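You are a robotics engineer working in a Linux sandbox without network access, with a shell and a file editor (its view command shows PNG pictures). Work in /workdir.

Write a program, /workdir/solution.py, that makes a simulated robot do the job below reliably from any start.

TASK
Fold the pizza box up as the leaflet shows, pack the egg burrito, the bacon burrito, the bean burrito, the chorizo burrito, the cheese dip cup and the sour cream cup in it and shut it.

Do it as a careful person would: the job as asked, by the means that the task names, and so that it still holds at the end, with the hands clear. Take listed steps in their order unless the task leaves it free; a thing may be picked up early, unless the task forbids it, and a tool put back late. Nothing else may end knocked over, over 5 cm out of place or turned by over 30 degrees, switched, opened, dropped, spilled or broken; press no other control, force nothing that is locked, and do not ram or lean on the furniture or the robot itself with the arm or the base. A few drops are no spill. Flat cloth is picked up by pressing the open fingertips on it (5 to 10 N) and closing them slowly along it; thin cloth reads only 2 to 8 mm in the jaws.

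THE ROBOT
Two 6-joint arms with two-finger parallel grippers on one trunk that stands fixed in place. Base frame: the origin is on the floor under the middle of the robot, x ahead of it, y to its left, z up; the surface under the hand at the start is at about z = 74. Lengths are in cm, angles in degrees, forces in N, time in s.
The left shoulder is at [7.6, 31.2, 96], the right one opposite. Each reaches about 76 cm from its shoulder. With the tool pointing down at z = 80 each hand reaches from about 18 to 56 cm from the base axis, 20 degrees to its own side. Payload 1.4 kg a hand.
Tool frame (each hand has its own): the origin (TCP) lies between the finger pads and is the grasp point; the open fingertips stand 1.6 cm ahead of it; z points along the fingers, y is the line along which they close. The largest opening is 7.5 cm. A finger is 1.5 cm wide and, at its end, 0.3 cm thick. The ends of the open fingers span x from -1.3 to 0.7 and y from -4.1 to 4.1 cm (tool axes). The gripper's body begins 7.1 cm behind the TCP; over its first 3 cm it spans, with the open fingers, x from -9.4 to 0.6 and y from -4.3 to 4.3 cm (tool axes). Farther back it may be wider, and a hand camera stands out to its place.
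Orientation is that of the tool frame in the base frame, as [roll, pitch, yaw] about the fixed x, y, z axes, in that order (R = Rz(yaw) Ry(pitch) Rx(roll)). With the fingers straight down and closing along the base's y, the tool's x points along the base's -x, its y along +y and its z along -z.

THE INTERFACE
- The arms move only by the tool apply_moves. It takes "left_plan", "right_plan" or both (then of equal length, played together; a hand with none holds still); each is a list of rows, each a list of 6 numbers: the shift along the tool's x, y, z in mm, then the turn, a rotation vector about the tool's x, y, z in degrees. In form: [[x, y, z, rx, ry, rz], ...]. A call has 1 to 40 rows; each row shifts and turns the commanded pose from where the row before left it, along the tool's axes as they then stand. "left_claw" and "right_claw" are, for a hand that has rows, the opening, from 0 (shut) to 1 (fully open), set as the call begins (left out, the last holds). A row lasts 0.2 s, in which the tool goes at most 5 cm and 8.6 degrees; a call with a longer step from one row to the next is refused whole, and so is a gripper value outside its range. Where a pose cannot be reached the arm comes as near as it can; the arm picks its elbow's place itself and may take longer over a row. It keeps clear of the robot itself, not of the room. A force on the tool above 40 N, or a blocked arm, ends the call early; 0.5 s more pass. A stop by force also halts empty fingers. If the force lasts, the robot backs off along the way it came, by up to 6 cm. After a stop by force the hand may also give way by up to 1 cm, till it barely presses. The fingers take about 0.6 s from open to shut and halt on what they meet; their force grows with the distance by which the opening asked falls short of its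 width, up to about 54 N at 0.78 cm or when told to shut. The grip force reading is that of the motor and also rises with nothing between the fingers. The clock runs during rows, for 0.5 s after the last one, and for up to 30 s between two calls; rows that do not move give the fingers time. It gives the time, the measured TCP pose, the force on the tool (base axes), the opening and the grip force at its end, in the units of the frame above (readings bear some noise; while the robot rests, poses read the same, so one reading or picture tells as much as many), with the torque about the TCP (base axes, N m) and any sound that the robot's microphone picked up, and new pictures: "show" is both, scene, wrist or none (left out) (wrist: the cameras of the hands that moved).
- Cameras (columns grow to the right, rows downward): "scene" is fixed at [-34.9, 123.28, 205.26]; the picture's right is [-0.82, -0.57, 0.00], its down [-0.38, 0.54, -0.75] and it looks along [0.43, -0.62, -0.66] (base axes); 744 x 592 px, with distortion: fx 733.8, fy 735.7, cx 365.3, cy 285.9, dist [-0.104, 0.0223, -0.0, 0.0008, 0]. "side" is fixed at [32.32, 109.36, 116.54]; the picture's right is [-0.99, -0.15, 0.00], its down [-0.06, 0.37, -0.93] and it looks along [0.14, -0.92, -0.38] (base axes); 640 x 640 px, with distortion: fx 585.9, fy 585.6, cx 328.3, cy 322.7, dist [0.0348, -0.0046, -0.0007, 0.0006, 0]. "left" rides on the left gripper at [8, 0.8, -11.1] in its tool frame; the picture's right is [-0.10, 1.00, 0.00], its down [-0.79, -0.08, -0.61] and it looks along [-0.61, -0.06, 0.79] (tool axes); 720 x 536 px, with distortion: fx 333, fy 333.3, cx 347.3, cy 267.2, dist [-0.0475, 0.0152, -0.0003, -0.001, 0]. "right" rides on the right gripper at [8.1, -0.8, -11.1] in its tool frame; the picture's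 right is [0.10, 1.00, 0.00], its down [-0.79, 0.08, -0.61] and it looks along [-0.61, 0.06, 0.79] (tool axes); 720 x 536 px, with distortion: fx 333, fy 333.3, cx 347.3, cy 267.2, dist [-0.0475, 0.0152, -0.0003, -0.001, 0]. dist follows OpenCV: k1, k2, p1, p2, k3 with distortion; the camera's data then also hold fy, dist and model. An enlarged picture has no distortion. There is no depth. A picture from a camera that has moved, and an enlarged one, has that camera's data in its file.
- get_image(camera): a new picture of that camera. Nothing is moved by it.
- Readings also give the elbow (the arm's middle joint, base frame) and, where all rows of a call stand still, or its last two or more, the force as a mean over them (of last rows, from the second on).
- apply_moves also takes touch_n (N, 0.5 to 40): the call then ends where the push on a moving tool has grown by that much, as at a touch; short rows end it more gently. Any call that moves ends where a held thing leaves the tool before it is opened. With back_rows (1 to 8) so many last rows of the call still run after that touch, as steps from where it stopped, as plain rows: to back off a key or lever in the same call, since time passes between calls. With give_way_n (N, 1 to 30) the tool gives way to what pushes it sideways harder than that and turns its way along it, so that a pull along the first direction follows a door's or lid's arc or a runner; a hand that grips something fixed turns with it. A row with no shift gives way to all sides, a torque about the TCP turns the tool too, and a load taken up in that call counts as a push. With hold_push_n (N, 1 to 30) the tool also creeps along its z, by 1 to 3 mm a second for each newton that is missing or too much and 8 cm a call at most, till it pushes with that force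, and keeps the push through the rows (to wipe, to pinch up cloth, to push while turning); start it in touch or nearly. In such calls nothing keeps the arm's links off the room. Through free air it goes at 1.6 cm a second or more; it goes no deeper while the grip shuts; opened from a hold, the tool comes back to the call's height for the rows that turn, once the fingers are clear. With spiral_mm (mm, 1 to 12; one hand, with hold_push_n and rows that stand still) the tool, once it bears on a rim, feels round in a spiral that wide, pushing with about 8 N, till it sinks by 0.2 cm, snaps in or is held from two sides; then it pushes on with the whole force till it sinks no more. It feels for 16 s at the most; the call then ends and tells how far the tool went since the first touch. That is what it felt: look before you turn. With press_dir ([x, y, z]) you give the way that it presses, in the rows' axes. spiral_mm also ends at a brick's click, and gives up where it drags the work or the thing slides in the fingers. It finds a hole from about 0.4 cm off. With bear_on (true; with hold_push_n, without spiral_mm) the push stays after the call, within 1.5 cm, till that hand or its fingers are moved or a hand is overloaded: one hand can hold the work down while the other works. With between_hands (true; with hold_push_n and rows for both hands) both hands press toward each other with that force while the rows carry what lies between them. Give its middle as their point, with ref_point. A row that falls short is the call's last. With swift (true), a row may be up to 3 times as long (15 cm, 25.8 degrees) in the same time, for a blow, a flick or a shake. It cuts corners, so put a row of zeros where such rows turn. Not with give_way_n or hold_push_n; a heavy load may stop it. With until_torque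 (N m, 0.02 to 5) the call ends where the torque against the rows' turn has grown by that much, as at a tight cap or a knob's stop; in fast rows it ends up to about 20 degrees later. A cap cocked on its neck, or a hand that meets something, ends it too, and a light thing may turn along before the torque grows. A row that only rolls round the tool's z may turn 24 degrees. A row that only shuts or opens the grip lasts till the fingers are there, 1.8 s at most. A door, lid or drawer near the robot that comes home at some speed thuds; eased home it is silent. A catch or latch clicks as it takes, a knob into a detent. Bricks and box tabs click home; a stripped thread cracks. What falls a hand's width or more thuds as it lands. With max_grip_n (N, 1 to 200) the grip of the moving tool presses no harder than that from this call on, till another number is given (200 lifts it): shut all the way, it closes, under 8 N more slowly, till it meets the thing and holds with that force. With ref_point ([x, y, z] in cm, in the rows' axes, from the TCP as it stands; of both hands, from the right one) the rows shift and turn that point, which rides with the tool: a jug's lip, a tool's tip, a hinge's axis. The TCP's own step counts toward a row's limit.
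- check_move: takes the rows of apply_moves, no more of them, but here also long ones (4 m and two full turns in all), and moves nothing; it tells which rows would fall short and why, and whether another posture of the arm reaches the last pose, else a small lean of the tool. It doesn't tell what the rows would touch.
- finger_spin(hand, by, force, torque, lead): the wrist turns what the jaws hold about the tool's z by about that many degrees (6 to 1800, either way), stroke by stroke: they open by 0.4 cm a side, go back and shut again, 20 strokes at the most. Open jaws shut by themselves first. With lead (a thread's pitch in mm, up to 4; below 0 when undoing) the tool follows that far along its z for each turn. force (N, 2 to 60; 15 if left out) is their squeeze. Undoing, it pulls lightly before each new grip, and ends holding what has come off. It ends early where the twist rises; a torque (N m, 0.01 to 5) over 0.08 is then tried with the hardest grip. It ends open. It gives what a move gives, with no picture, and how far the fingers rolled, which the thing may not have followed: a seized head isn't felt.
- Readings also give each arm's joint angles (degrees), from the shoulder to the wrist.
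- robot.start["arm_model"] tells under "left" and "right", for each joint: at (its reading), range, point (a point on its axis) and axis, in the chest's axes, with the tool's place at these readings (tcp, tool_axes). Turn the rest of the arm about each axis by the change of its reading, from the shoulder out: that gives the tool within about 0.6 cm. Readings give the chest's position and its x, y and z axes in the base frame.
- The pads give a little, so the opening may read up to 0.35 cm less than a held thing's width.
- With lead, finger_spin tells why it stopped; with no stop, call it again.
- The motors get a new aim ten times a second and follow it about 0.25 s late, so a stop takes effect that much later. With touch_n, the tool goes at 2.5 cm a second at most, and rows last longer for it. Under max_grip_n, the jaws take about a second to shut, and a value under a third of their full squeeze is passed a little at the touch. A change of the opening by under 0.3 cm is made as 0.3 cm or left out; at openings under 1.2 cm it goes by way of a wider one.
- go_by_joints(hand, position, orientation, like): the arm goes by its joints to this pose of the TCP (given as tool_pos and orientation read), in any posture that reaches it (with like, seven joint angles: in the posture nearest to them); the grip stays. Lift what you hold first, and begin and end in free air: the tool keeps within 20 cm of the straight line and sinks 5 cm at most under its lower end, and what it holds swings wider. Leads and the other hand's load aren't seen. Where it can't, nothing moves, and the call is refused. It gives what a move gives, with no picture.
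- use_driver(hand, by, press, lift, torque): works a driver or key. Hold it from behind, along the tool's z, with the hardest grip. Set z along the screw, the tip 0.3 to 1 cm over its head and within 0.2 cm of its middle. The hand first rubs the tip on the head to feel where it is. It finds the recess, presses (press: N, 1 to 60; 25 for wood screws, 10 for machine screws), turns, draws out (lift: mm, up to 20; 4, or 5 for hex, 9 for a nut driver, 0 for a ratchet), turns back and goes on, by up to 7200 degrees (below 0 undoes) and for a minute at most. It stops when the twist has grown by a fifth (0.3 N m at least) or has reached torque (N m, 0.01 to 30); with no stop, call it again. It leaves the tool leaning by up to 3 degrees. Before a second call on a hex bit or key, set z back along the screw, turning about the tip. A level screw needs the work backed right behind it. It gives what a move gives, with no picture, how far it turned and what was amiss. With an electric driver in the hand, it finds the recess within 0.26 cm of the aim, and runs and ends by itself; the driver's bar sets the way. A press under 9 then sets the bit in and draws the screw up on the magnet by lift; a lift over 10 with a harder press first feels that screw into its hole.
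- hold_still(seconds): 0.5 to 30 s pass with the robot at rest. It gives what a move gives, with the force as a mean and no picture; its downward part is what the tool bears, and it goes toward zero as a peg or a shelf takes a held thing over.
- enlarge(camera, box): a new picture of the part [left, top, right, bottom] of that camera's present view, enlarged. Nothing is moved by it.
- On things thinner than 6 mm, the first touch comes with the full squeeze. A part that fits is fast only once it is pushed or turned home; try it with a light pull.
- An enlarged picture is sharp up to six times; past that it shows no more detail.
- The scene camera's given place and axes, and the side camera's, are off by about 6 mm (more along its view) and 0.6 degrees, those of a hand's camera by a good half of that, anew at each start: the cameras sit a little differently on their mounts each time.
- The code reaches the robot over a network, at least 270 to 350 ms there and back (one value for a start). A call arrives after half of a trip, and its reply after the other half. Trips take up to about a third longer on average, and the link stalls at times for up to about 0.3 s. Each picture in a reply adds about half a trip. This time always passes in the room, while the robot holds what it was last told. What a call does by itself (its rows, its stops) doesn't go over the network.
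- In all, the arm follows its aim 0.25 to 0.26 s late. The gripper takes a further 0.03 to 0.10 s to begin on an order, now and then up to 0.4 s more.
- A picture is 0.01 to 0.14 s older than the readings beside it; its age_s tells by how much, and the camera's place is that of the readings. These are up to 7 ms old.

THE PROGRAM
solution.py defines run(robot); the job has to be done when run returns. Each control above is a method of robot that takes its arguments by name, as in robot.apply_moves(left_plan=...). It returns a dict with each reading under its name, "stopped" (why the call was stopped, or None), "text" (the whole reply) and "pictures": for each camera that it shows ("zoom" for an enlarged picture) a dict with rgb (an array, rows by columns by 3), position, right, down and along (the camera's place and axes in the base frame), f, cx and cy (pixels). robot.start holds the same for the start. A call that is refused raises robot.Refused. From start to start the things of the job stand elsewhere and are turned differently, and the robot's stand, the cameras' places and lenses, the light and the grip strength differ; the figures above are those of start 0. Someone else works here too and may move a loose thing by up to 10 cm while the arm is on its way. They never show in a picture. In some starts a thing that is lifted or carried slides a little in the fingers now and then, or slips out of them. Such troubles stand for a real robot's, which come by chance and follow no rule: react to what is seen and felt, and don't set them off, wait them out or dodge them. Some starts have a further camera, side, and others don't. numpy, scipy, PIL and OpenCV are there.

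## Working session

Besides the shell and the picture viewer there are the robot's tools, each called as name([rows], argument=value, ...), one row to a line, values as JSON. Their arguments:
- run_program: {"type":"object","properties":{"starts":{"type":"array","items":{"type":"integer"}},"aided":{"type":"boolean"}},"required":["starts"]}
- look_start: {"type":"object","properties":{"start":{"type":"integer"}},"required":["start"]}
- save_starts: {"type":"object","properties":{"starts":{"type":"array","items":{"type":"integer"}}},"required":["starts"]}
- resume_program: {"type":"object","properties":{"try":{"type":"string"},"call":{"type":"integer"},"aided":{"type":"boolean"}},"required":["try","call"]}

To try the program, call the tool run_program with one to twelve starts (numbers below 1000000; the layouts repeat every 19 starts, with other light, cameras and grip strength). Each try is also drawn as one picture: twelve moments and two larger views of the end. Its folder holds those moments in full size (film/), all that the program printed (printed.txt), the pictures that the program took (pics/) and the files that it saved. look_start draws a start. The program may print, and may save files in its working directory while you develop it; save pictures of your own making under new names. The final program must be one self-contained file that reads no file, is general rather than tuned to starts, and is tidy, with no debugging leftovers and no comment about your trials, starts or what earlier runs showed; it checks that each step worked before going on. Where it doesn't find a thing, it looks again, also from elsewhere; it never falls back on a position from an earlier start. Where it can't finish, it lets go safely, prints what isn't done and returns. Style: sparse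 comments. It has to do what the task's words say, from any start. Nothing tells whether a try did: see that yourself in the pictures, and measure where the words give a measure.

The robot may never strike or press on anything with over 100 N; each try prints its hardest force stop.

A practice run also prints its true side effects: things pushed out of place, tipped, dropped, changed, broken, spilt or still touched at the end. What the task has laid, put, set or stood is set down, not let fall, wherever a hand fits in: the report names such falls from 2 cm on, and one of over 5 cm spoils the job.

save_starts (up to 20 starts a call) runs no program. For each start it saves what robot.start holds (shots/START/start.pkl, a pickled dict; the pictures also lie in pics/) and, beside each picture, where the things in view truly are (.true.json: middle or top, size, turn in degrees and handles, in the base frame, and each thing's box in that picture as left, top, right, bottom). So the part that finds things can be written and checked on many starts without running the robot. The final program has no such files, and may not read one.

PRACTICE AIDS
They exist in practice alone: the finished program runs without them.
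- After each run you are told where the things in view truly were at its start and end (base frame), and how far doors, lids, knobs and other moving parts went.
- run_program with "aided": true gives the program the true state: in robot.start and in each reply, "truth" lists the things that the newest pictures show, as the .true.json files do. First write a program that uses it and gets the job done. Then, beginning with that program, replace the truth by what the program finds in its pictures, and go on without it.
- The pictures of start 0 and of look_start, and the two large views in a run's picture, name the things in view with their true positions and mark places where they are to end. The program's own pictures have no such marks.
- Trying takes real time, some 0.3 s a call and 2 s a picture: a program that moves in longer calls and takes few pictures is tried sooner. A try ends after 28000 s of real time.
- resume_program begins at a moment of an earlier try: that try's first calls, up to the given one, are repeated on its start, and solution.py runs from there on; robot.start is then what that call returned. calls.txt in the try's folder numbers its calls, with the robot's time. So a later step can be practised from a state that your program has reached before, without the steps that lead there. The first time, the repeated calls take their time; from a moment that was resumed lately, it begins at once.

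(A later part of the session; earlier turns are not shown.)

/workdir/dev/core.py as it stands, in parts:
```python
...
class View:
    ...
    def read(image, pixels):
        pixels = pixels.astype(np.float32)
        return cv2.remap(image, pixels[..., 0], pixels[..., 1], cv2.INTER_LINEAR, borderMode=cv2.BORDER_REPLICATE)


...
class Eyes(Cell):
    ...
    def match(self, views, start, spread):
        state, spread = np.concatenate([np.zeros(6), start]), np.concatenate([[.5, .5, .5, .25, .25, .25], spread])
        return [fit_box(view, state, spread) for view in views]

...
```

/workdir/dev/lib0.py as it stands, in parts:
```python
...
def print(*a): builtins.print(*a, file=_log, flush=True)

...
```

```bash
cd /workdir; awk '/^# 361 /,/^# 365 /' runs/080_start15/text.txt | grep -E '^#|right_joint|right_tool|right_orient|right_gripper|out of' | cut -c1-220; grep -h -B1 -A8 'roll_over' runs/07[5-9]*/log.txt runs/080*/log.txt | grep -c roll_over
```

```text
# 361 get_image taken
# 362 apply_moves t: 903.2
right_tool_pos: [31.19, -9.41, 79.45]
right_orientation: [175.5, -26.7, -178.3]
right_gripper_width: 2.38
right_gripper_force: 20.5
right_joint angles: [28.2, 52.0, 0.0, 83.1, 67.3, 74.3, 24.4]
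# 363 apply_moves t: 904.7
right_tool_pos: [31.17, -9.67, 79.55]
right_orientation: [175.7, -26.9, -178.1]
right_gripper_width: 1.53
right_gripper_force: 39.2
right_joint angles: [28.0, 51.9, 0.0, 83.1, 67.7, 74.6, 24.0]
right hand out of reach, approached as far as the arm can: row 1 (row 1: the arm can't take that pose from this posture; short by 0.0 cm and 3.0 degrees)
# 364 apply_moves t: 906.0
right_tool_pos: [31.29, -10.09, 79.6]
right_orientation: [174.6, -27.3, -177.4]
right_gripper_width: 0.92
right_gripper_force: 20.3
right_joint angles: [27.1, 51.9, 0.0, 83.3, 67.8, 74.0, 22.6]
# 365 apply_moves t: 907.8
252
```

View /tmp/a.png

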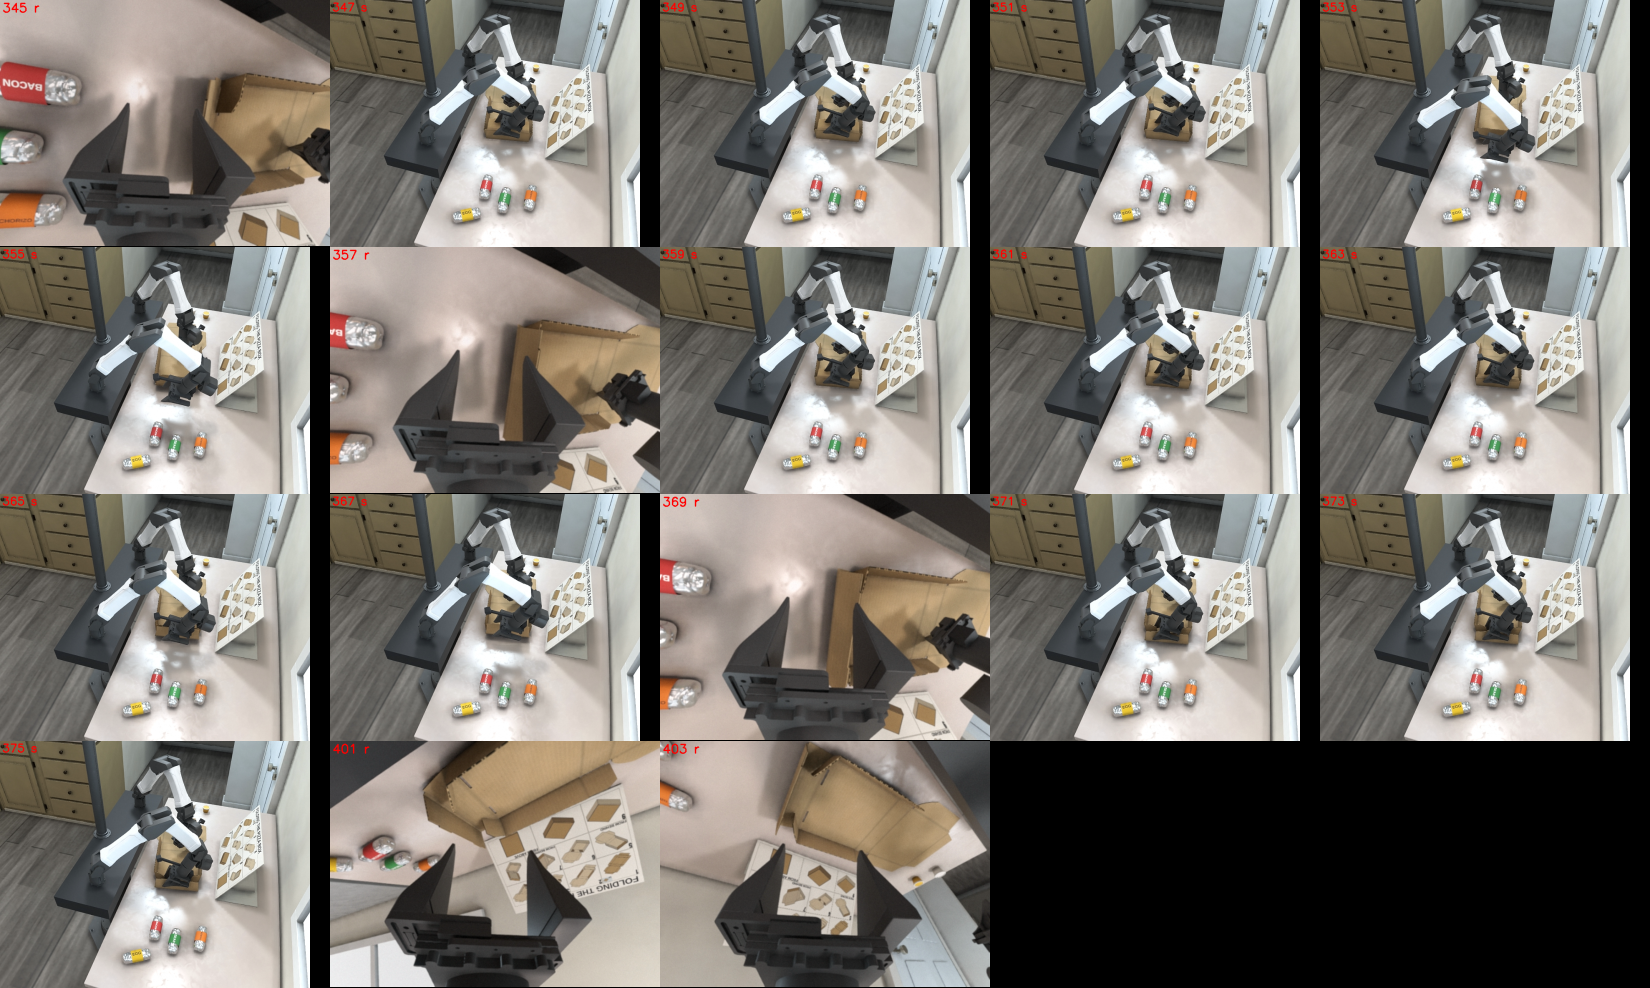

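```bash
cd /workdir; grep -h 'out of reach' runs/0[67]*/log.txt runs/080*/log.txt | sed -E 's/ +TXT [0-9]+ //; s/hand out of reach, approached as far as the arm can//' | cut -c1-200 | sort | uniq -c | sort -rn | head -50
```

```text
      9 ["left : row 1 (row 1: the arm would meet the robot's body; short by 0.4 cm and 1.0 degrees)"]
      2 ['left : row 1 (row 1: the arm would meet the other arm; short by 1.4 cm and 3.0 degrees)']
      2 ["right : row 27 (row 27: the arm would meet the robot's body; short by 1.0 cm and 1.0 degrees)"]
      2 ["right : row 23 (row 23: the arm would meet the robot's body; short by 1.3 cm and 2.0 degrees)"]
      2 ["left : row 25 (row 25: the arm would meet the robot's body; short by 1.3 cm and 2.0 degrees)"]
      2 ["left : row 1 (row 1: the arm would meet the robot's body; short by 0.6 cm and 1.0 degrees)"]
      2 ["left : row 1 (row 1: the arm would meet the robot's body; short by 0.5 cm and 1.0 degrees)"]
      2 ["left : row 1 (row 1: the arm would meet the robot's body; short by 0.3 cm and 1.0 degrees)"]
      1 ['right : row 4 (row 4: joint 4 at its end (1 is at the shoulder); short by 0.4 cm and 1.0 degrees)']
      1 ['right : row 1 (row 1: joint 4 at its end (1 is at the shoulder); short by 0.8 cm and 1.0 degrees)']
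      1 ['right : row 1 (row 1: joint 4 at its end (1 is at the shoulder); short by 0.7 cm and 2.0 degrees)']
      1 ['right : row 1 (row 1: joint 4 at its end (1 is at the shoulder); short by 0.6 cm and 1.0 degrees)']
      1 ['left : row 7 (row 7: joint 4 at its end (1 is at the shoulder); short by 1.1 cm and 2.0 degrees)']
      1 ['left : row 23 (row 23: the arm would meet the other arm; short by 0.5 cm and 6.0 degrees)']
      1 ['left : row 23 (row 23: the arm would meet the other arm; short by 0.3 cm and 4.0 degrees)']
      1 ['left : row 1 (row 1: the arm would meet the other arm; short by 1.3 cm and 3.0 degrees)']
      1 ['left : row 1 (row 1: the arm would meet the other arm; short by 1.1 cm and 2.0 degrees)']
      1 ['left : row 1 (row 1: the arm would meet the other arm; short by 0.8 cm and 2.0 degrees)']
      1 ['left : row 1 (row 1: joint 4 at its end (1 is at the shoulder); short by 2.2 cm and 3.0 degrees)']
      1 ['left : row 1 (row 1: joint 4 at its end (1 is at the shoulder); short by 1.4 cm and 3.0 degrees)']
      1 ["right : row 38 (row 38: the arm would meet the robot's body; short by 0.6 cm and 4.0 degrees)", 'the right forearm leant on something, up to 14 N']
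      1 ["right : row 35 (row 35: the arm would meet the robot's body; short by 0.4 cm and 2.0 degrees)", 'the right forearm leant on something, up to 13 N']
      1 ["right : row 28 (row 28: the arm would meet the robot's body; short by 1.5 cm and 3.0 degrees)"]
      1 ["right : row 28 (row 28: the arm would meet the robot's body; short by 1.4 cm and 3.0 degrees)"]
      1 ["right : row 28 (row 28: the arm would meet the robot's body; short by 1.3 cm and 2.0 degrees)"]
      1 ["right : row 28 (row 28: the arm would meet the robot's body; short by 0.8 cm and 1.0 degrees)"]
      1 ["right : row 27 (row 27: the arm would meet the robot's body; short by 1.3 cm and 2.0 degrees)"]
      1 ["right : row 27 (row 27: the arm would meet the robot's body; short by 0.9 cm and 1.0 degrees)"]
      1 ["right : row 23 (row 23: the arm would meet the robot's body; short by 1.1 cm and 2.0 degrees)"]
      1 ["right : row 22 (row 22: the arm would meet the robot's body; short by 1.5 cm and 3.0 degrees)"]
      1 ["right : row 22 (row 22: the arm would meet the robot's body; short by 0.4 cm and 1.0 degrees)"]
      1 ["right : row 2 (row 2: the arm would meet the robot's body; short by 2.2 cm and 1.0 degrees)"]
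      1 ["right : row 2 (row 2: the arm would meet the robot's body; short by 0.7 cm and 2.0 degrees)"]
      1 ["right : row 16 (row 16: the arm would meet the robot's body; short by 1.5 cm and 3.0 degrees)"]
      1 ["right : row 15 (row 15: the arm would meet the robot's body; short by 0.9 cm and 2.0 degrees)"]
      1 ["right : row 1 (row 1: the arm would meet the robot's body; short by 0.9 cm and 1.0 degrees)"]
      1 ["right : row 1 (row 1: the arm would meet the robot's body; short by 0.8 cm and 2.0 degrees)"]
      1 ["right : row 1 (row 1: the arm would meet the robot's body; short by 0.6 cm and 1.0 degrees)"]
      1 ["right : row 1 (row 1: the arm can't take that pose from this posture; short by 0.0 cm and 3.0 degrees)"]
      1 ["left : row 9 (row 9: the arm would meet the robot's body; short by 0.4 cm and 2.0 degrees)"]
      1 ["left : row 8 (row 8: the arm would meet the robot's body; short by 0.3 cm and 1.0 degrees)"]
      1 ["left : row 5 (row 5: the arm would meet the robot's body; short by 0.4 cm and 0.0 degrees)"]
      1 ["left : row 3 (row 3: the arm would meet the robot's body; short by 1.1 cm and 4.0 degrees)"]
      1 ["left : row 3 (row 3: the arm would meet the robot's body; short by 0.9 cm and 2.0 degrees)"]
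      1 ["left : row 3 (row 3: the arm would meet the robot's body; short by 0.5 cm and 1.0 degrees)"]
      1 ["left : row 3 (row 3: the arm would meet the robot's body; short by 0.3 cm and 0.0 degrees)"]
      1 ["left : row 24 (row 24: the arm would meet the robot's body; short by 1.0 cm and 2.0 degrees)"]
      1 ["left : row 20 (row 20: the arm would meet the robot's body; short by 1.3 cm and 3.0 degrees)"]
      1 ["left : row 2 (row 2: the arm would meet the robot's body; short by 0.4 cm and 1.0 degrees)"]
      1 ["left : row 1 (row 1: the arm would meet the robot's body; short by 1.1 cm and 1.0 degrees)"]
```

```bash
cd /workdir; cat > /tmp/r.py <<'EOF'
import glob,re,sys
for d in sorted(glob.glob('/workdir/runs/0[5-9]*_start*')):
    if d.split('/')[-1][:3]<sys.argv[1]: continue
    try: L=open(d+'/log.txt').read().split('\n')
    except: continue
    out=[]
    for i,l in enumerate(L):
        if 'roll_over' in l and re.match(r'#\d+ roll_over',l):
            w=float(re.search(r'w=([\d.]+)',l).group(1))
            if 4<w<5:
                z=re.search(r'tip=\[([^\]]*)\]',l).group(1).split(); F=re.search(r'F=\[([^\]]*)\]',l).group(1).split()
                an=re.findall(r'(front|top|inner)=(\d+)',l)
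                out.append(f"v{z[1]} z{z[2]} F{F[2]} "+'/'.join(a for _,a in an))
        if 'click' in l and 'TXT' in l: out.append('click'*l.count('click'))
        if l.startswith('STEP locking'): out.append('|')
    if out: print(d.split('/')[-1],'; '.join(out))
EOF
python3 /tmp/r.py 060
```

```text
071_start1 |
071_start10 |; |; |; |
071_start2 |; |
071_start4 |; |; |; |
076_start10 |; |; clickclick
076_start2 |; |; clickclick
076_start3 |; |; |
076_start4 |; |; clickclick
078_start0 |; v-9.2 z5.8 F-17.9 93/55/30; v-10. z3.3 F-8.4 88/42/93; clickclick
078_start11 |; v-9. z5.8 F-18.1 93/54/32; v-10.3 z3.7 F-10. 88/42/94; clickclick
078_start14 |; v-9.2 z5.5 F-16.8 92/57/37; v-10.1 z3.3 F-8. 88/45/96; clickclick
078_start17 |; v-9.5 z6.2 F-20.5 96/61/14; v-9.9 z5.4 F-17.5 91/45/58; v-10.2 z2.9 F-6.6 88/48/96; clickclick
078_start2 |; v-9.2 z5.4 F-16. 92/58/33; v-10.5 z2.7 F-5.8 88/57/91; clickclick
078_start3 |; v-8.9 z6.4 F-19.3 95/57/19; v-9.2 z5.3 F-16. 90/36/69; v-9.6 z2.9 F-5.3 88/51/91; clickclick
078_start7 |; v-9.3 z5.6 F-17. 92/54/41; v-10.3 z3.2 F-7.6 88/46/98; clickclick
078_start9 |; v-9.1 z5.6 F-16.3 92/54/38; v-10. z3.2 F-7.1 88/44/96; clickclick
080_start1 |; v-9.1 z6.3 F-18.8 96/60/14; v-9.3 z5.3 F-14.9 91/41/62; v-9.7 z3. F-6.1 88/45/96; clickclick; |; v-11.2 z2. F-2.3 90/85/94
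080_start10 |; v-9.2 z6.2 F-18.7 95/61/14; v-10. z4.3 F-11.6 88/40/89; clickclick
080_start12 |; v-9.4 z6.5 F-19. 98/56/14; v-9.3 z5.8 F-16.5 93/54/34; v-10.1 z3.5 F-7.8 88/40/94; clickclick
080_start13 |; v-9.2 z6.4 F-19.5 96/55/20; v-10.1 z4.5 F-12.5 88/34/91; v-13.6 z2.3 F-3.9 3/37/58; |; v-8.7 z5.4 F-15.1 92/23/76; v-13.5 z2.4 F-3.7 44/79; |; v-13.8 z2.3 F-3.7 44/79; |
080_start15 |; v-9.2 z6.2 F-18.7 95/58/19; v-9.9 z4.2 F-10.7 88/37/92; |; v-8.9 z4.5 F-12.1 90/26/85; v-13.2 z2. F-2.7 40/90; |; v-13. z2.3 F-3.7 43/101; |
080_start18 |; v-9. z5.9 F-18. 92/60/25; v-10.3 z3.6 F-9.3 88/49/91; clickclick
080_start3 |; v-9.2 z6.2 F-18.5 94/62/17; v-10.3 z4.3 F-11.3 88/42/91; clickclick
080_start4 |; v-9. z5.7 F-16.5 92/55/33; v-10.1 z3.6 F-8.5 88/44/93; clickclick
080_start5 |; v-9.1 z5.5 F-17.3 92/54/39; v-10.1 z3.2 F-8.1 88/44/97; clickclick
080_start6 |; v-9.1 z5.8 F-18.4 93/54/32; v-9.9 z3.4 F-8.1 88/41/96; clickclick
080_start8 |; v-9.1 z6.1 F-19.5 96/58/17; v-10. z4.1 F-11.2 88/37/91; clickclick
```

```bash
cd /workdir; n=$(grep -m1 'STAGE fold_lid' runs/080_start3/log.txt | sed -E 's/.*#([0-9]+).*/\1/'); dev/lg 080_start3 $n:9999 | cut -c1-230
```

```text
== 080_start3
#333 LOOK r [(291, 4), (359, 11)] [37.6 0.7 7.8] b=[0. 0. -0.1] fs=91 ns=90 ffe=81 nfe=81 nbe=-3 front=87 top=87 inner=90 | TRUE [37.4 0.6 8. ] t0 fs=89 ns=89 ffe=90 nfe=90 front=90 top=88 inner=91
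STAGE fold_lid #333 t=848
STEP folding the back ears #333 t=848 cpu=112
 choose wall_way r 2.5 z=[0.0, 0.0, -1.0] x=[-0.99, -0.14, 0.0]
#335 AIM r [(134, 25)] [37.7 0.8 7.7] b=[-0. -0. -0.2] fs=90 ns=90 ffe=90 nfe=90 nbe=-3 front=90 top=90 inner=90 | TRUE [37.4 0.6 8. ] t0 fs=89 ns=89 ffe=90 nfe=90 front=90 top=88 inner=91
#336 grip_wall<bring r tip=[0.2 -10.8 1.8] F=[-0.1 0.2 0.8] w=3.96 g=0
#337 grip_wall<bring r tip=[0.2 -10.8 1.8] F=[-0.1 0.1 1.1] w=0.86 g=36
 spot [38. 4. 0.]
#338 carry<bring r tip=[-0.8 -7.9 1.7] F=[-0. 0.2 -8.1] w=0.86 g=36
#342 LOOK l [(218, 3), (311, 4)] [37.8 2.9 0.8] b=[-0. 0. 0.1] fs=90 ns=90 ffe=90 nfe=90 nbe=-4 front=90 top=90 inner=90 | TRUE [37.5 3. 1. ] t0 fs=89 ns=89 ffe=90 nfe=90 nbe=-5 front=90 top=88 inner=93
 choose pinch_way l -41.0 z=[0.01, -0.14, -0.99] x=[0.08, -0.99, 0.14]
#344 AIM l [(122, 8)] [37.3 3.4 0.1] b=[0. -0. 0.1] fs=90 ns=90 ffe=90 fbe=-2 nfe=90 nbe=-4 front=90 top=90 inner=90 | TRUE [37.5 3. 1. ] t0 fs=89 ns=89 ffe=90 nbe=-5 front=90 top=88 inner=93
#345 pinch_fold<back_ears l tip=[-10.7 14.2 2.7] F=[0.2 1. 2.5] w=4.46 g=0
#346 pinch_fold<back_ears l tip=[-10.5 14.2 2.6] F=[-0.4 2. 5.1] w=0.25 g=20
 TXT 347 ['left hand out of reach, approached as far as the arm can: row 23 (row 23: the arm would meet the other arm; short by 0.5 cm and 6.0 degrees)']
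PRINT folding the back ears: the left hand could not reach its aim
 TXT 348 ['left hand out of reach, approached as far as the arm can: row 1 (row 1: the arm would meet the other arm; short by 1.1 cm and 2.0 degrees)']
#349 lift_off<let_go r tip=[0.7 -10.4 1.9] F=[-0.2 -0.3 -1. ] w=0.86 g=36
#350 set_grip<lift_off r tip=[0.6 -10.3 1.9] F=[-0. -0.3 -0.8] w=4.46 g=0
#351 lift_off<let_go r tip=[1.1 -9.9 7.7] F=[-1. -1.1 2.6] w=4.46 g=0
#352 lift_off<let_go l tip=[-7. 6.5 2.9] F=[0.1 0.3 0.1] w=0.25 g=20
#353 set_grip<lift_off l tip=[-6.9 6.4 2.9] F=[0.1 0.3 0.1] w=4.50 g=0
#354 lift_off<let_go l tip=[-7.2 6.7 8.8] F=[0.4 0. 0.4] w=4.50 g=0
#361 LOOK r [(404, 18), (257, 17)] [37.3 2.5 0.5] b=[-0. -0. -0.] fs=90 ns=90 ffe=90 nfe=90 front=90 top=90 inner=90 | TRUE [36.9 2.5 1. ] t0 ns=89 ffe=90 nbe=80 front=90 top=86 inner=93
STEP folding the back ears #361 t=929 cpu=118
 choose wall_way r 2.4 z=[-0.12, -0.0, -0.99] x=[-0.99, -0.01, 0.12]
#363 AIM r [(138, 12)] [37.2 2.7 0.6] b=[0. -0. -0.1] fs=90 ns=90 ffe=90 nfe=90 front=90 top=90 inner=90 | TRUE [36.9 2.5 1. ] t0 fs=89 ns=89 ffe=90 nbe=80 front=90 top=86 inner=93
#364 grip_wall<bring r tip=[-0.1 -10.7 1.9] F=[-0.1 -0.1 0.6] w=4.00 g=0
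#365 grip_wall<bring r tip=[-0.1 -10.7 1.8] F=[-0.2 -0.3 0.6] w=0.86 g=36
 spot [35.5 4. 0. ]
#366 carry<bring r tip=[-1.6 -9.7 1.7] F=[-0.1 0.5 -7.7] w=0.86 g=36
#370 LOOK l [(218, 2), (291, 20)] [35.8 3.1 -0. ] b=[-0. -0. -0.] fs=90 ns=90 ffe=90 nfe=90 nbe=19 front=90 top=90 inner=90 | TRUE [35.5 3.1 0. ] t0 fs=89 ns=89 ffe=90 nfe=90 nbe=79 front=90 top=86 inner=95
 choose pinch_way l 2.1 z=[0.0, -0.0, -1.0] x=[-0.32, -0.95, -0.0]
#372 AIM l [(92, 10)] [35.6 3.6 0.3] b=[0. -0. 0.] fs=90 ns=90 ffe=90 fbe=2 nfe=90 nbe=19 front=90 top=90 inner=90 | TRUE [35.5 3.1 0. ] t0 fs=89 ns=89 ffe=90 nbe=79 front=90 top=86 inner=95
#373 pinch_fold<back_ears l tip=[-9. 14.2 2.8] F=[0.1 0.1 1.3] w=4.50 g=0
#374 pinch_fold<back_ears l tip=[-9.1 14.3 2.6] F=[-0.1 0.5 2.4] w=0.00 g=0
#375 set_grip<pinch_fold l tip=[-9.1 14.3 2.6] F=[-0. 0.4 2.3] w=4.00 g=0
#376 pinch_fold<back_ears l tip=[-9. 14.3 8.2] F=[0.2 -1.2 -5. ] w=4.00 g=0
PRINT folding the back ears: the fingers missed the near back ear
#377 lift_off<let_go l tip=[-9. 14.4 8.4] F=[-0. -0.8 -3. ] w=4.00 g=0
#378 set_grip<lift_off l tip=[-8.9 14.3 8.4] F=[0.1 -0.7 -2.9] w=4.50 g=0
#379 lift_off<let_go l tip=[-8.9 14.4 14.3] F=[-0.1 -0.6 -2.2] w=4.50 g=0
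#380 lift_off<let_go r tip=[-0.1 -10.5 1.9] F=[0.1 -0. -0.8] w=0.86 g=36
#381 set_grip<lift_off r tip=[-0.1 -10.6 1.9] F=[-0.1 -0. -1.2] w=4.46 g=0
#382 lift_off<let_go r tip=[0.1 -10.6 7.6] F=[-0.2 -0.1 -0. ] w=4.46 g=0
#388 LOOK r [(352, 18), (282, 9)] [35.8 2.9 -0.3] b=[-0. 0. -0.2] fs=90 ns=90 ffe=90 nfe=90 nbe=21 front=90 top=90 inner=90 | TRUE [35.5 3.1 0. ] t0 ns=89 ffe=90 nbe=79 front=90 top=84 inner=95
STEP folding the back ears #388 t=1004 cpu=124
 choose wall_way r 2.3 z=[0.0, 0.0, -1.0] x=[-1.0, 0.01, 0.0]
#390 AIM r [(110, 17)] [36. 3.2 -0.7] b=[-0. -0. -0.2] fs=90 ns=90 ffe=90 nfe=90 nbe=21 front=90 top=90 inner=90 | TRUE [35.5 3.1 0. ] t0 fs=89 ns=89 ffe=90 front=90 top=84 inner=95
#391 grip_wall<bring r tip=[4.3 -11. 2. ] F=[-0.1 0.5 -0.2] w=3.96 g=0
#392 grip_wall<bring r tip=[4.2 -10.9 1.8] F=[-0.3 0.1 0.5] w=0.86 g=35
 spot [35.8 2.9 -0.3]
#393 carry<bring r tip=[4.2 -11.2 1.7] F=[-0.2 -0.2 -7.5] w=0.86 g=35
#397 LOOK l [(243, 1), (236, 2)] [35.7 2.4 -0.5] b=[0. -0. 0.1] fs=90 ns=90 ffe=90 nfe=90 nbe=25 front=90 top=90 inner=90 | TRUE [35.4 2.4 0. ] t0 fs=89 ns=89 ffe=90 nfe=90 nbe=79 front=90 top=83 inner=97
 choose pinch_way l 2.1 z=[0.0, -0.0, -1.0] x=[-0.44, -0.9, -0.0]
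#399 AIM l [(111, 12)] [35.4 2.7 -0.6] b=[0. -0. -0.] fs=90 ns=90 ffe=90 nfe=90 nbe=25 front=90 top=90 inner=90 | TRUE [35.4 2.3 0. ] t0 fs=89 ns=89 ffe=90 nbe=79 front=90 top=83 inner=97
#400 pinch_fold<back_ears l tip=[-8.6 13.9 2.9] F=[0.2 0.2 0.5] w=4.50 g=0
#401 pinch_fold<back_ears l tip=[-8.6 14. 2.7] F=[0. 0.3 1.7] w=0.07 g=0
#402 set_grip<pinch_fold l tip=[-8.6 14. 2.7] F=[0. 0.3 1.8] w=3.96 g=0
#403 pinch_fold<back_ears l tip=[-8.4 14. 8. ] F=[0. -0.3 -1.2] w=3.96 g=0
PRINT folding the back ears: the fingers missed the near back ear
#404 lift_off<let_go l tip=[-8.3 14. 8.1] F=[-0. -0.4 -1.2] w=3.96 g=0
#405 set_grip<lift_off l tip=[-8.2 14. 8.1] F=[-0. -0.5 -1.2] w=4.46 g=0
#406 lift_off<let_go l tip=[-8.2 13.9 14.1] F=[-0. -0.2 -0.4] w=4.46 g=0
#407 lift_off<let_go r tip=[4.8 -10.6 1.9] F=[-0. -0.1 -0.8] w=0.86 g=35
#408 set_grip<lift_off r tip=[4.8 -10.6 1.9] F=[0. -0.1 -0.8] w=4.46 g=0
#409 lift_off<let_go r tip=[4.5 -10.9 7.3] F=[-0.6 -0.4 0.2] w=4.46 g=0
#415 LOOK r [(217, 26), (369, 18)] [35.6 2.3 -0.5] b=[-0. 0. -0.3] fs=90 ns=90 ffe=90 nfe=90 nbe=26 front=90 top=90 inner=90 | TRUE [35.4 2.3 0. ] t0 fs=89 ns=89 nbe=79 front=90 top=82 inner=97
STEP folding the back ears #415 t=1080 cpu=130
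GAVE UP folding the back ears #415
```

```bash
cd /workdir; sed -n 1,215p dev/src/2_vision.py
```

```text
# ---------------------------------------------------------------- pictures

class View:
    """A picture from a hand's camera."""

    def __init__(self, picture, arm):
        axes = np.column_stack([picture['right'], picture['down'], picture['along']])
        self.arm, self.reading, self.opening = arm, arm.reading, arm.opening
        self.given = inverse(arm.reading) @ pose(picture['position'], Rotation.from_matrix(axes).as_matrix())
        self.locate()
        self.focus = np.array([picture['f'], picture.get('fy') or picture['f']])
        self.middle = np.array([picture['cx'], picture['cy']])
        self.dist = np.zeros(5) if picture.get('dist') is None else np.asarray(picture['dist'], float)
        smooth = cv2.GaussianBlur(np.asarray(picture['rgb'], np.float32), (0, 0), .9) + 4
        self.light = np.log(smooth.mean(2))
        self.light -= np.percentile(self.light[::8, ::8], 85)
        self.warmth = np.log(smooth[..., 0] / smooth[..., 2])
        green = np.log(smooth[..., 1] ** 2 / (smooth[..., 0] * smooth[..., 2]))
        rough = cv2.GaussianBlur(np.minimum(np.hypot(*np.gradient(self.light)), .08), (0, 0), 2.5)
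        self.looks = np.stack([self.warmth, green, self.light, rough], -1).astype(np.float16)

    def locate(self):
        self.tool, self.mount = self.arm.true(self.reading), pose(self.arm.shift) @ self.given

    def hide(self, middles, radii):
        height, width = self.light.shape
        rays = unit(self.rays(np.stack(np.meshgrid(np.arange(2., width, 4), np.arange(2., height, 4)), -1)))
        middles = at(inverse(self.camera()), middles)
        ahead = middles[:, 2] > radii
        hidden = (rays @ middles[ahead].T > np.sqrt(norm(middles[ahead]) ** 2 - radii[ahead] ** 2)).any(-1)
        self.looks[cv2.resize(hidden.astype(np.uint8), (width, height), interpolation=cv2.INTER_NEAREST) > 0] = np.nan

    def sample(self, points):
        """Warmth, greenness, light and roughness at the points; NaN where they are not in view."""
        local = at(inverse(self.camera()), points)
        pixels = self.pixels(local)
        seen = self.inside(pixels, 1) & (local[..., 2] > 3)
        x, y = np.moveaxis(np.where(seen[..., None], pixels + .5, 0).astype(int), -1, 0)
        return np.moveaxis(np.where(seen[..., None], self.looks[y, x] - self.arm.white, np.nan), -1, 0)

    def card(self, points):
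        """1 where card is seen, -1 where the table is, and 0 where neither."""
        warmth, green, light, _ = self.sample(points)
        return np.where((light > -.85) & (warmth < .8) & (abs(green) < .5), np.clip((warmth - .17) / .1, -1, 1), 0)

    def camera(self, error=np.zeros(6)):
        return self.tool @ small_pose(error) @ self.mount

    def pixels(self, p):
        """Where points in the camera's frame appear."""
        xy = np.clip(p[..., :2] / np.maximum(p[..., 2:], 1e-3), -1.6, 1.6)
        x, y, r2 = xy[..., 0], xy[..., 1], (xy ** 2).sum(-1)
        k1, k2, p1, p2, k3 = self.dist[:5]
        skew = np.stack([2 * p1 * x * y + p2 * (r2 + 2 * x * x), p1 * (r2 + 2 * y * y) + 2 * p2 * x * y], -1)
        return (xy * (1 + r2 * (k1 + r2 * (k2 + r2 * k3)))[..., None] + skew) * self.focus + self.middle

    def rays(self, pixels):
        ray = np.concatenate([(pixels - self.middle) / self.focus, np.ones_like(pixels[..., :1], float)], -1)
        for _ in range(6):
            ray[..., :2] += (pixels - self.pixels(ray)) / self.focus
        return ray

    def inside(self, pixels, rim=3):
        return ((pixels > rim) & (pixels < np.array(self.light.shape[::-1]) - 1 - rim)).all(-1)

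    @staticmethod
    def read(image, pixels):
        pixels = pixels.astype(np.float32)
        return cv2.remap(image, pixels[..., 0], pixels[..., 1], cv2.INTER_LINEAR, borderMode=cv2.BORDER_REPLICATE)


def small_pose(error):
    return pose(error[..., 3:], turn(error[..., :3], 1.))


def edge_samples(step=.45):
    panel, point, along = [], [], []
    for i, outline in enumerate(OUTLINES):
        for a, b in zip(outline, np.roll(outline, -1, 0)):
            count = max(1, round(norm(b - a) / step))
            for share in (np.arange(count) + .5) / count:
                panel.append(i)
                point.append([*(a + (b - a) * share), 0])
                along.append([*unit(b - a), 0])
    return np.array(panel), np.array(point), np.array(along)


EDGE_PANEL, EDGE_POINT, EDGE_ALONG = edge_samples()
# A state is: the camera's error (6), the box's x, y, z, its tilts and yaw, and the panels' angles.
ERROR, PLACE, ANGLES = slice(0, 6), slice(6, 12), slice(12, None)


def box_pose(place):
    return pose(place[..., :3], turn(UP, place[..., 5]) @ turn(U, place[..., 3]) @ turn(V, place[..., 4]))


def place_of(spot):
    return np.array([spot[0], spot[1], TABLE, 0, 0, spot[2]], float)


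def frames_in_camera(view, state):
    box = inverse(view.camera(state[..., ERROR])) @ box_pose(state[..., PLACE])
    return box[..., None, :, :] @ panel_frames(state[..., ANGLES])


def card_depth(frames, rays, eyes=np.zeros((1, 3))):
    """How far along each ray from its eye it meets card, in lengths of the ray."""
    depth = np.full(len(rays), np.inf)
    for back, outline in zip(inverse(frames), OUTLINES):
        eye, way = at(back, eyes), rays @ rot(back).T
        far = -eye[:, 2] / np.where(abs(way[:, 2]) < 1e-9, 1e-9, way[:, 2])
        offset = (eye + way * far[:, None])[:, None, :2] - outline
        side = unit(np.roll(outline, -1, 0) - outline)
        within = (side[:, 0] * offset[..., 1] - side[:, 1] * offset[..., 0] > -.05).all(1)
        depth = np.where(within & (far > 0), np.minimum(depth, far), depth)
    return depth


def outline_in_view(view, frames):
    """The edge samples that stand against the background: panel, point on it, pixel and outward direction."""
    own = frames[EDGE_PANEL]
    point = at(own, EDGE_POINT)
    across = unit(np.cross(spin(rot(own), EDGE_ALONG), point))
    across *= np.sign((across * spin(rot(own), np.cross(EDGE_ALONG, UP))).sum(1))[:, None]
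    local = EDGE_POINT + UP * CARD * np.sign((across * own[:, :3, 2]).sum(1))[:, None]
    point = at(own, local)
    pixel = view.pixels(point)
    tangent = unit(view.pixels(point + .1 * spin(rot(own), EDGE_ALONG)) - pixel)
    normal = tangent[:, ::-1] * [1, -1]
    normal *= np.sign((normal * (view.pixels(point + .1 * across) - pixel)).sum(1))[:, None]
    free = np.isinf(card_depth(frames, point + .12 * across)) & np.isinf(card_depth(frames, point + .6 * across))
    keep = free & (point[:, 2] > 3) & view.inside(pixel)
    return EDGE_PANEL[keep], local[keep], pixel[keep], normal[keep]


def card_edges(view, pixel, normal, reach):
    """How much each place along the normals looks like the step from card to table, and whether it can be seen."""
    steps = np.arange(-reach - 2, reach + 3.)
    line = pixel[:, None] + normal[:, None] * steps[:, None]
    warmth, light = view.read(view.warmth, line), view.read(view.light, line)
    seen = view.inside(line[:, 4:]) & (light[:, 4:] > -.85)
    return np.clip((warmth[:, :-4] - warmth[:, 4:] - .1) / .25, 0, 2) * seen, seen


Fit = namedtuple('Fit', 'state doubt agree disagree')


def fit_box(view, start, spread, widths=(24, 16, 11, 7, 5, 3.5, 2.5, 2, 1.6)):
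    """The state near the start that lays the box's outline on the picture."""
    state, free = start.copy(), np.flatnonzero(spread)
    agree = disagree = 0
    normal_matrix = np.diag(spread[free] ** -2.)
    for width in widths:
        panel, local, pixel, normal = outline_in_view(view, frames_in_camera(view, state))
        if len(panel) < 10:
            break
        reach = int(width * 2.5) + 2
        steps = np.arange(-reach, reach + 1.)
        edge, seen = card_edges(view, pixel, normal, reach)
        peak = (edge ** .5 * np.exp(-.5 * (steps / width) ** 2)).argmax(1)
        near = edge ** 2 * (abs(steps - steps[peak, None]) <= 4)
        offset = near @ steps / (near.sum(1) + 1e-9)
        strength = np.minimum(np.sqrt(near.max(1)), 1)
        trials = np.tile(state, (len(free) + 1, 1))
        trials[np.arange(len(free)) + 1, free] += .02
        moved = view.pixels(at(frames_in_camera(view, trials)[:, panel], local))
        slope = ((moved[1:] - moved[0]) * normal).sum(-1).T / .02
        change = np.zeros(len(free))
        for _ in range(5):
            miss = offset - slope @ change
            weight = strength / (1 + (miss / width) ** 2) ** 2 / (width * 1.5) ** 2
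            normal_matrix = slope.T @ (slope * weight[:, None]) + np.diag(spread[free] ** -2.)
            change = np.linalg.solve(normal_matrix, slope.T @ (weight * offset) + (start - state)[free] / spread[free] ** 2)
        state[free] += change
        good = (strength > .3) & (abs(miss) < 2)
        agree, disagree = good.sum(), (~good & seen[:, reach]).sum()
    doubt = np.zeros((len(state), len(state)))
    doubt[np.ix_(free, free)] = np.linalg.inv(normal_matrix)
    return Fit(state, doubt, agree, disagree)


def mount_shift(view):
    """How far a hand's camera sits from its given place, from the two fingertips seen against the table."""
    tips = np.array([(.5, side * (view.opening / 2 + .18), 1.6) for side in (-1, 1)])
    seen = []
    for x, y in view.pixels(at(inverse(view.given), tips)).astype(int):
        patch = np.exp(view.light[y - 30:y + 40, x - 30:x + 30])
        ground, finger = np.median(patch[:12]), np.percentile(patch[-20:], 15)
        if finger > .6 * ground or patch[:12].min() < .75 * ground:
            return None
        rows, columns = np.nonzero(patch < (ground + finger) / 2)
        seen.append((x - 30 + columns[rows < rows.min() + 4].mean(), y - 30 + rows.min() - .5))
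    rays = unit(view.rays(np.array(seen)) @ rot(view.given).T)
    sideways = np.eye(3) - rays[:, :, None] * rays[:, None]
    shift = np.linalg.solve(sideways.sum(0) + .005 * np.eye(3), spin(sideways, tips - pos(view.given)).sum(0))
    return shift if norm(shift) < 1.6 else None


def summit(score, spots, steps):
    """The best of the spots (x, y, yaw), refined, and its score."""
    around = np.column_stack(grid(*[np.arange(-2, 3) if step else [0] for step in steps]))
    for scale in (.5, .2, .08, 0):
        scores = np.concatenate([score(flat(*part.T)[:, None]) for part in np.array_split(spots, len(spots) // 3000 + 1)])
        best = spots[scores > scores.max() - .01 * abs(scores.max()) - 1e-9].mean(0) if scale < .5 else spots[scores.argmax()]
        spots = best + around * steps * scale
    return best, scores.max()


CELL = .3
PATCH = np.column_stack(grid(range(-160, 160), range(-160, 160), [0])).reshape(320, 320, 3) * CELL
CORNERS = np.array([np.pad(np.pad(outline, ((0, 8 - len(outline)), (0, 0)), 'edge'), ((0, 0), (0, 1))) for outline in OUTLINES])


def cover_box(views, start, spread, random):
    """The box's place and angles, near the start, at which it hides most card and least table from the views."""
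```

```bash
cd /workdir; n=$(grep -m1 'STAGE close' runs/080_start12/log.txt | sed -E 's/.*#([0-9]+).*/\1/'); dev/lg 080_start12 $((n-8)):$((n+75)) | cut -c1-250
```

```text
== 080_start12
#753 AIM l [(97, 17)] [39.5 -11.6 0.1] b=[-0. 0.1 -0.2] fs=90 ns=90 ffe=90 fbe=92 nfe=90 nbe=79 front=90 top=90 inner=90 back=21 lid=2 fw=94 nw=102 flap=55 | TRUE [38.4 -10.9 -1. ] t0 fs=89 ns=89 ffe=90 fbe=92 nfe=90 front=90 top=82 inner=97
#754 settle<deliver l tip=[6.5 -4. 5. ] F=[0.3 -0.4 1.3] w=4.24 g=6
#755 settle<deliver l tip=[6.6 -4.1 5.1] F=[-0. -0. 1.5] w=4.24 g=7
#756 deliver<transfer l tip=[6.5 -4. 2.4] F=[0.1 -0.2 -0. ] w=4.24 g=6
#757 set_grip<transfer l tip=[6.4 -3.9 2.3] F=[0.1 -0.2 0.2] w=4.94 g=0
#758 transfer<transfer l tip=[6.7 -4.1 9.3] F=[-0.3 0.1 1.1] w=4.94 g=0
#759 PUT sour cream cup [44.6 -14.3 -0.6] | TRUE [45.3, -15.8, 76.0] 170.0 t0
 FIND sour cream cup 2.5 [46.2 -15.7 0. ] like=0.56 el=0.71 was [44.6 -14.3 -0.6]
STAGE close #760 t=1845
STEP shutting the box #760 t=1845 cpu=226
 choose shut r 2.5 z=[0.0, 0.0, -1.0] x=[-0.0, 1.0, 0.0]
 choose shut l 3.9 z=[0.0, -0.82, -0.57] x=[-0.97, -0.15, 0.21]
#763 shut [[38.4 -10.9 -1. ] t0 fbe=92 nbe=86 back=22 fw=93 nw=98 flap=58]<logged l tip=[4.1 33.9 5. ] F=[-0.5 0.5 0.4] w=0.00 g=37
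#765 shut [[38.4 -10.9 -1. ] t0 fbe=92 top=82 back=90 lid=64 fw=93 nw=98 flap=58]<logged l tip=[4.1 1.8 11.1] F=[-0.3 0.2 -1.6] w=0.00 g=37
#768 shut [[38.4 -10.9 -1. ] t0 fbe=92 front=90 top=82 back=90 lid=73 fw=93 flap=58]<logged l tip=[4.1 1.3 9.4] F=[0. -0.4 -1.3] w=0.00 g=37
#769 settle<shut r tip=[-0. -14.9 7.5] F=[-0.3 -0.2 0.5] w=0.00 g=42
#770 settle<shut r tip=[-0.4 -14.8 7.5] F=[0.1 -0.5 1.5] w=0.00 g=42
#771 settle<shut r tip=[0.2 -14.8 8. ] F=[0.2 -0.4 0.3] w=0.00 g=42
#772 settle<shut r tip=[0.2 -14.8 8. ] F=[0.3 -0.4 0.2] w=0.00 g=42
#774 shut [[38.5 -10.9 -1. ] t0 front=90 top=82 inner=97 lid=73 fw=93 flap=88]<logged r tip=[-0. -10.3 6.2] F=[-0.3 5.6 -1. ] w=0.00 g=42
#776 shut [[38.5 -10.9 -2. ] t0 front=90 top=82 inner=97 lid=76 fw=93 flap=90]<logged l tip=[4.1 1.4 8.4] F=[1.3 -6. -14.2] w=0.00 g=37
#778 shut [[38.5 -10.9 -2. ] t0 front=90 top=82 inner=97 lid=88 fw=93 flap=20]<logged r tip=[-0.1 -11.3 8. ] F=[0. 0.6 0.2] w=0.00 g=42
#780 shut [[38.5 -10.9 -2. ] t0 front=90 top=82 inner=97 lid=88 fw=93 flap=10]<logged l tip=[4.1 1.5 6. ] F=[0.1 -2.4 -15.6] w=0.00 g=37
#781 settle<shut r tip=[0.5 -10.8 7.6] F=[0.2 1.4 -3.1] w=0.00 g=42
#782 settle<shut r tip=[-0.1 -10.5 7. ] F=[0. 0.9 -1.9] w=0.00 g=42
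#784 shut [[38.5 -10.9 -2. ] t0 front=90 top=82 inner=97 lid=88 fw=93 flap=10]<logged r tip=[-0.3 -10.5 6.5] F=[1.1 1.1 -5.1] w=0.00 g=43
#786 shut [[38.5 -10.9 -2. ] t0 fbe=91 top=82 back=90 lid=88 fw=93 flap=9]<logged r tip=[0. -17.8 11.9] F=[0.1 -0.4 0.5] w=0.00 g=43
#787 lift_off<shut l tip=[4.5 1.2 7.2] F=[0.3 -1.4 -2.1] w=0.00 g=37
#788 lift_off<shut l tip=[4.3 1.5 11.9] F=[0.5 -0.7 -0.4] w=0.00 g=37
#796 LOOK r [(410, 67), (304, 22), (469, 47)] [38.7 -10.1 -1.1] b=[-0. 0. 0.] fs=90 ns=90 ffe=90 fbe=90 nfe=90 nbe=102 front=90 top=90 inner=90 back=51 lid=54 fw=52 nw=108 flap=131 | TRUE [38.5 -10.8 -2. ] t0 ns=89 ffe=90 nfe=90 nbe=88 front=90 top=8
STEP shutting the box #796 t=1931 cpu=233
 choose shut r 2.5 z=[0.0, 0.0, -1.0] x=[0.02, 1.0, 0.0]
 choose shut l 3.7 z=[-0.02, -0.91, -0.42] x=[-0.97, -0.09, 0.23]
#800 shut [[38.5 -10.8 -2. ] t0 fbe=89 nbe=88 back=50 lid=54 fw=93 nw=98 flap=33]<logged l tip=[4.1 13.3 20.9] F=[0.1 0.7 0.2] w=0.00 g=37
#802 shut [[37.7 -17.7 -12. ] t0 fbe=93 nbe=91 back=59 lid=61 fw=92 nw=98 flap=33]<logged l tip=[5.1 1.5 13.4] F=[-0.7 -1.9 -5.7] w=0.00 g=37
#805 shut [[37.7 -17.7 -12. ] t0 fbe=94 front=90 top=82 inner=97 back=60 lid=60 fw=92]<logged l tip=[5.1 1.7 12.5] F=[0.2 -5.9 -7.6] w=0.00 g=37
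#806 settle<shut r tip=[-0.3 -15.3 7.6] F=[0.5 0.8 -0.9] w=0.00 g=42
#807 settle<shut r tip=[-0.3 -15. 7.8] F=[0.7 0.9 -1.3] w=0.00 g=42
#808 settle<shut r tip=[-0.3 -15. 7.8] F=[0.6 1.1 -2. ] w=0.00 g=42
#809 settle<shut r tip=[-0.3 -14.9 7.9] F=[0.9 1.2 -2.7] w=0.00 g=42
#811 shut [[33.7 -20.3 -28. ] t0 fbe=92 nbe=90 back=34 lid=56 fw=92 nw=98 flap=131]<logged r tip=[0.1 -8.1 7. ] F=[0.2 1.6 -2.1] w=0.00 g=43
#813 shut [[33.7 -21.6 -24. ] t0 fbe=92 nbe=90 back=21 lid=65 fw=92 nw=98]<logged l tip=[2.7 4. 1.8] F=[-0.4 -2.4 -3.8] w=0.00 g=37
#815 shut [[33.7 -21.6 -24. ] t0 fbe=92 nbe=90 top=82 inner=97 back=33 lid=53 fw=92]<logged r tip=[-0.2 -11.1 8.2] F=[0.3 0.4 -1.7] w=0.00 g=43
#817 shut [[33.7 -21.6 -24. ] t0 fbe=92 nbe=90 top=82 inner=97 back=33 lid=53 fw=92]<logged l tip=[2.1 4.5 0.3] F=[-0.5 -0.3 -4.9] w=0.00 g=37
#818 settle<shut r tip=[0.3 -10.7 7.7] F=[0.5 1.6 -5.4] w=0.00 g=43
#819 settle<shut r tip=[-0.3 -10.5 6.4] F=[-0.1 0.1 0.2] w=0.00 g=43
#820 settle<shut r tip=[-0.2 -10.4 6.7] F=[0.1 -0. 0.9] w=0.00 g=42
#821 settle<shut r tip=[-0. -10.4 6.9] F=[0.1 -0.1 1. ] w=0.00 g=42
#823 shut [[33.7 -21.6 -24. ] t0 fbe=92 nbe=90 top=82 back=33 lid=53 fw=92]<logged r tip=[0.3 -10.7 5.9] F=[-0.2 0.7 -1.4] w=0.00 g=42
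#825 shut [[33.7 -21.6 -24. ] t0 fbe=92 nbe=90 top=82 inner=97 back=33 lid=52]<logged r tip=[-0. -18.1 12. ] F=[0.4 0.4 -0.6] w=0.00 g=42
#826 lift_off<shut l tip=[2.4 4.2 0.8] F=[0. -0.4 -1.1] w=0.00 g=37
#827 lift_off<shut l tip=[2.1 4.7 6.4] F=[0.1 -0.8 -1.1] w=0.00 g=37
```

```bash
cd /workdir; for s in 4 5 6 8 10 1; do n=$(grep -m1 'STAGE close' runs/080_start$s/log.txt | sed -E 's/.*#([0-9]+).*/\1/'); dev/lg 080_start$s $((n-8)):9999 'AIM|shut \[|LOOK|PRINT|STEP' | sed -E 's/fs=90 ns=90 ffe=90 //; s/fbe=[0-9]+ //g; s/nbe=[0-9]+ //g; s/[nf]w=[0-9]+ //g; s/[nf]fe=[0-9]+ //g; s/ w=0.00 g=.*//; s/<logged//' | cut -c1-200; done
```

```text
== 080_start4
#805 AIM l [(98, 24)] [40.7 -13.5 -0. ] b=[-0.1 0.1 -0.2] front=90 top=90 inner=90 back=18 lid=2 flap=54 | TRUE [39. -10.3 1. ] t0 fs=89 ns=89 front=90 top=79 inner=100
STEP shutting the box #811 t=2050 cpu=243
#845 LOOK r [(388, 4), (423, 3)] [39.3 -11.5 -0.5] b=[0. -0. 0.2] front=90 top=90 inner=90 back=87 lid=91 flap=91 | TRUE [39.3 -10.3 2. ] t0 ns=90 front=90 top=79 inner=100 lid=94 flap=86
== 080_start5
#774 AIM l [(96, 23)] [39.3 -13.8 0.5] b=[-0. 0.1 -0.2] front=90 top=90 inner=90 back=19 lid=2 flap=57 | TRUE [38. -13.1 -3. ] t0 fs=89 ns=89 front=90 top=82 inner=97
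STEP shutting the box #781 t=1908 cpu=228
#814 LOOK r [(356, 6), (367, 2)] [39.1 -12.2 -0.5] b=[0. -0. 0.3] front=90 top=90 inner=90 back=86 lid=93 flap=91 | TRUE [38. -13.1 -3. ] t0 ns=90 front=90 top=82 inner=98 back=88 lid=94 
== 080_start6
#711 AIM l [(92, 15)] [35.3 -10. -5.6] b=[-0. 0.1 -0.1] front=90 top=90 inner=90 back=18 lid=2 flap=58 | TRUE [35.4 -8.2 -6. ] t0 fs=89 ns=89 front=90 top=81 inner=98
STEP shutting the box #717 t=1832 cpu=194
#751 LOOK r [(369, 1), (386, 5)] [34.9 -8.1 -6.4] b=[-0. 0. 0.2] front=90 top=90 inner=90 back=86 lid=92 flap=88 | TRUE [35.4 -7.9 -6. ] t0 ns=90 front=90 top=81 inner=98 lid=94 flap=86
== 080_start8
#713 AIM l [(95, 18)] [40.1 -12.5 1.5] b=[-0.1 0.1 -0.2] front=90 top=90 inner=90 back=18 lid=2 flap=55 | TRUE [39.5 -10.6 1. ] t0 fs=89 ns=89 front=90 top=81 inner=98
STEP shutting the box #720 t=1806 cpu=209
#755 LOOK r [(369, 1), (410, 1)] [38.9 -10.7 0.5] b=[0. 0. 0.1] front=90 top=90 inner=90 back=87 lid=92 flap=90 | TRUE [39.4 -10.5 1. ] t0 ns=90 front=90 top=81 inner=98 lid=94 flap
== 080_start10
STEP shutting the box #620 t=1524 cpu=181
#654 LOOK r [(380, 6), (369, 4)] [38.9 -11.2 0.2] b=[-0. -0. 0.1] front=90 top=90 inner=90 back=86 lid=92 flap=90 | TRUE [38.5 -10.3 2. ] t0 ns=90 front=90 top=74 inner=105 lid=94 flap=86
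== 080_start1
#790 AIM l [(96, 25)] [39.5 -12.5 0.4] b=[-0. 0.1 -0.2] front=90 top=90 inner=90 back=20 lid=2 flap=56 | TRUE [38.5 -11.3 0. ] t0 fs=89 ns=89 front=90 top=84 inner=95
STEP shutting the box #798 t=1986 cpu=227
PRINT shutting the box: no free way for the left hand
#805 LOOK r [(433, 6), (429, 10)] [39.1 -11.4 0.2] b=[0. -0. -0.1] front=90 top=90 inner=90 back=20 flap=56 | TRUE [38.5 -11.3 0. ] t0 ns=89 top=84 inner=95 back=21 flap=58
STEP shutting the box #805 t=2008 cpu=231
#840 LOOK r [(407, 4), (372, 2)] [39. -11.2 0.1] b=[0. -0. 0.1] front=90 top=90 inner=90 back=86 lid=91 flap=90 | TRUE [38.5 -11.3 0. ] t0 ns=90 front=90 top=88 inner=91 lid=94 flap=86
```

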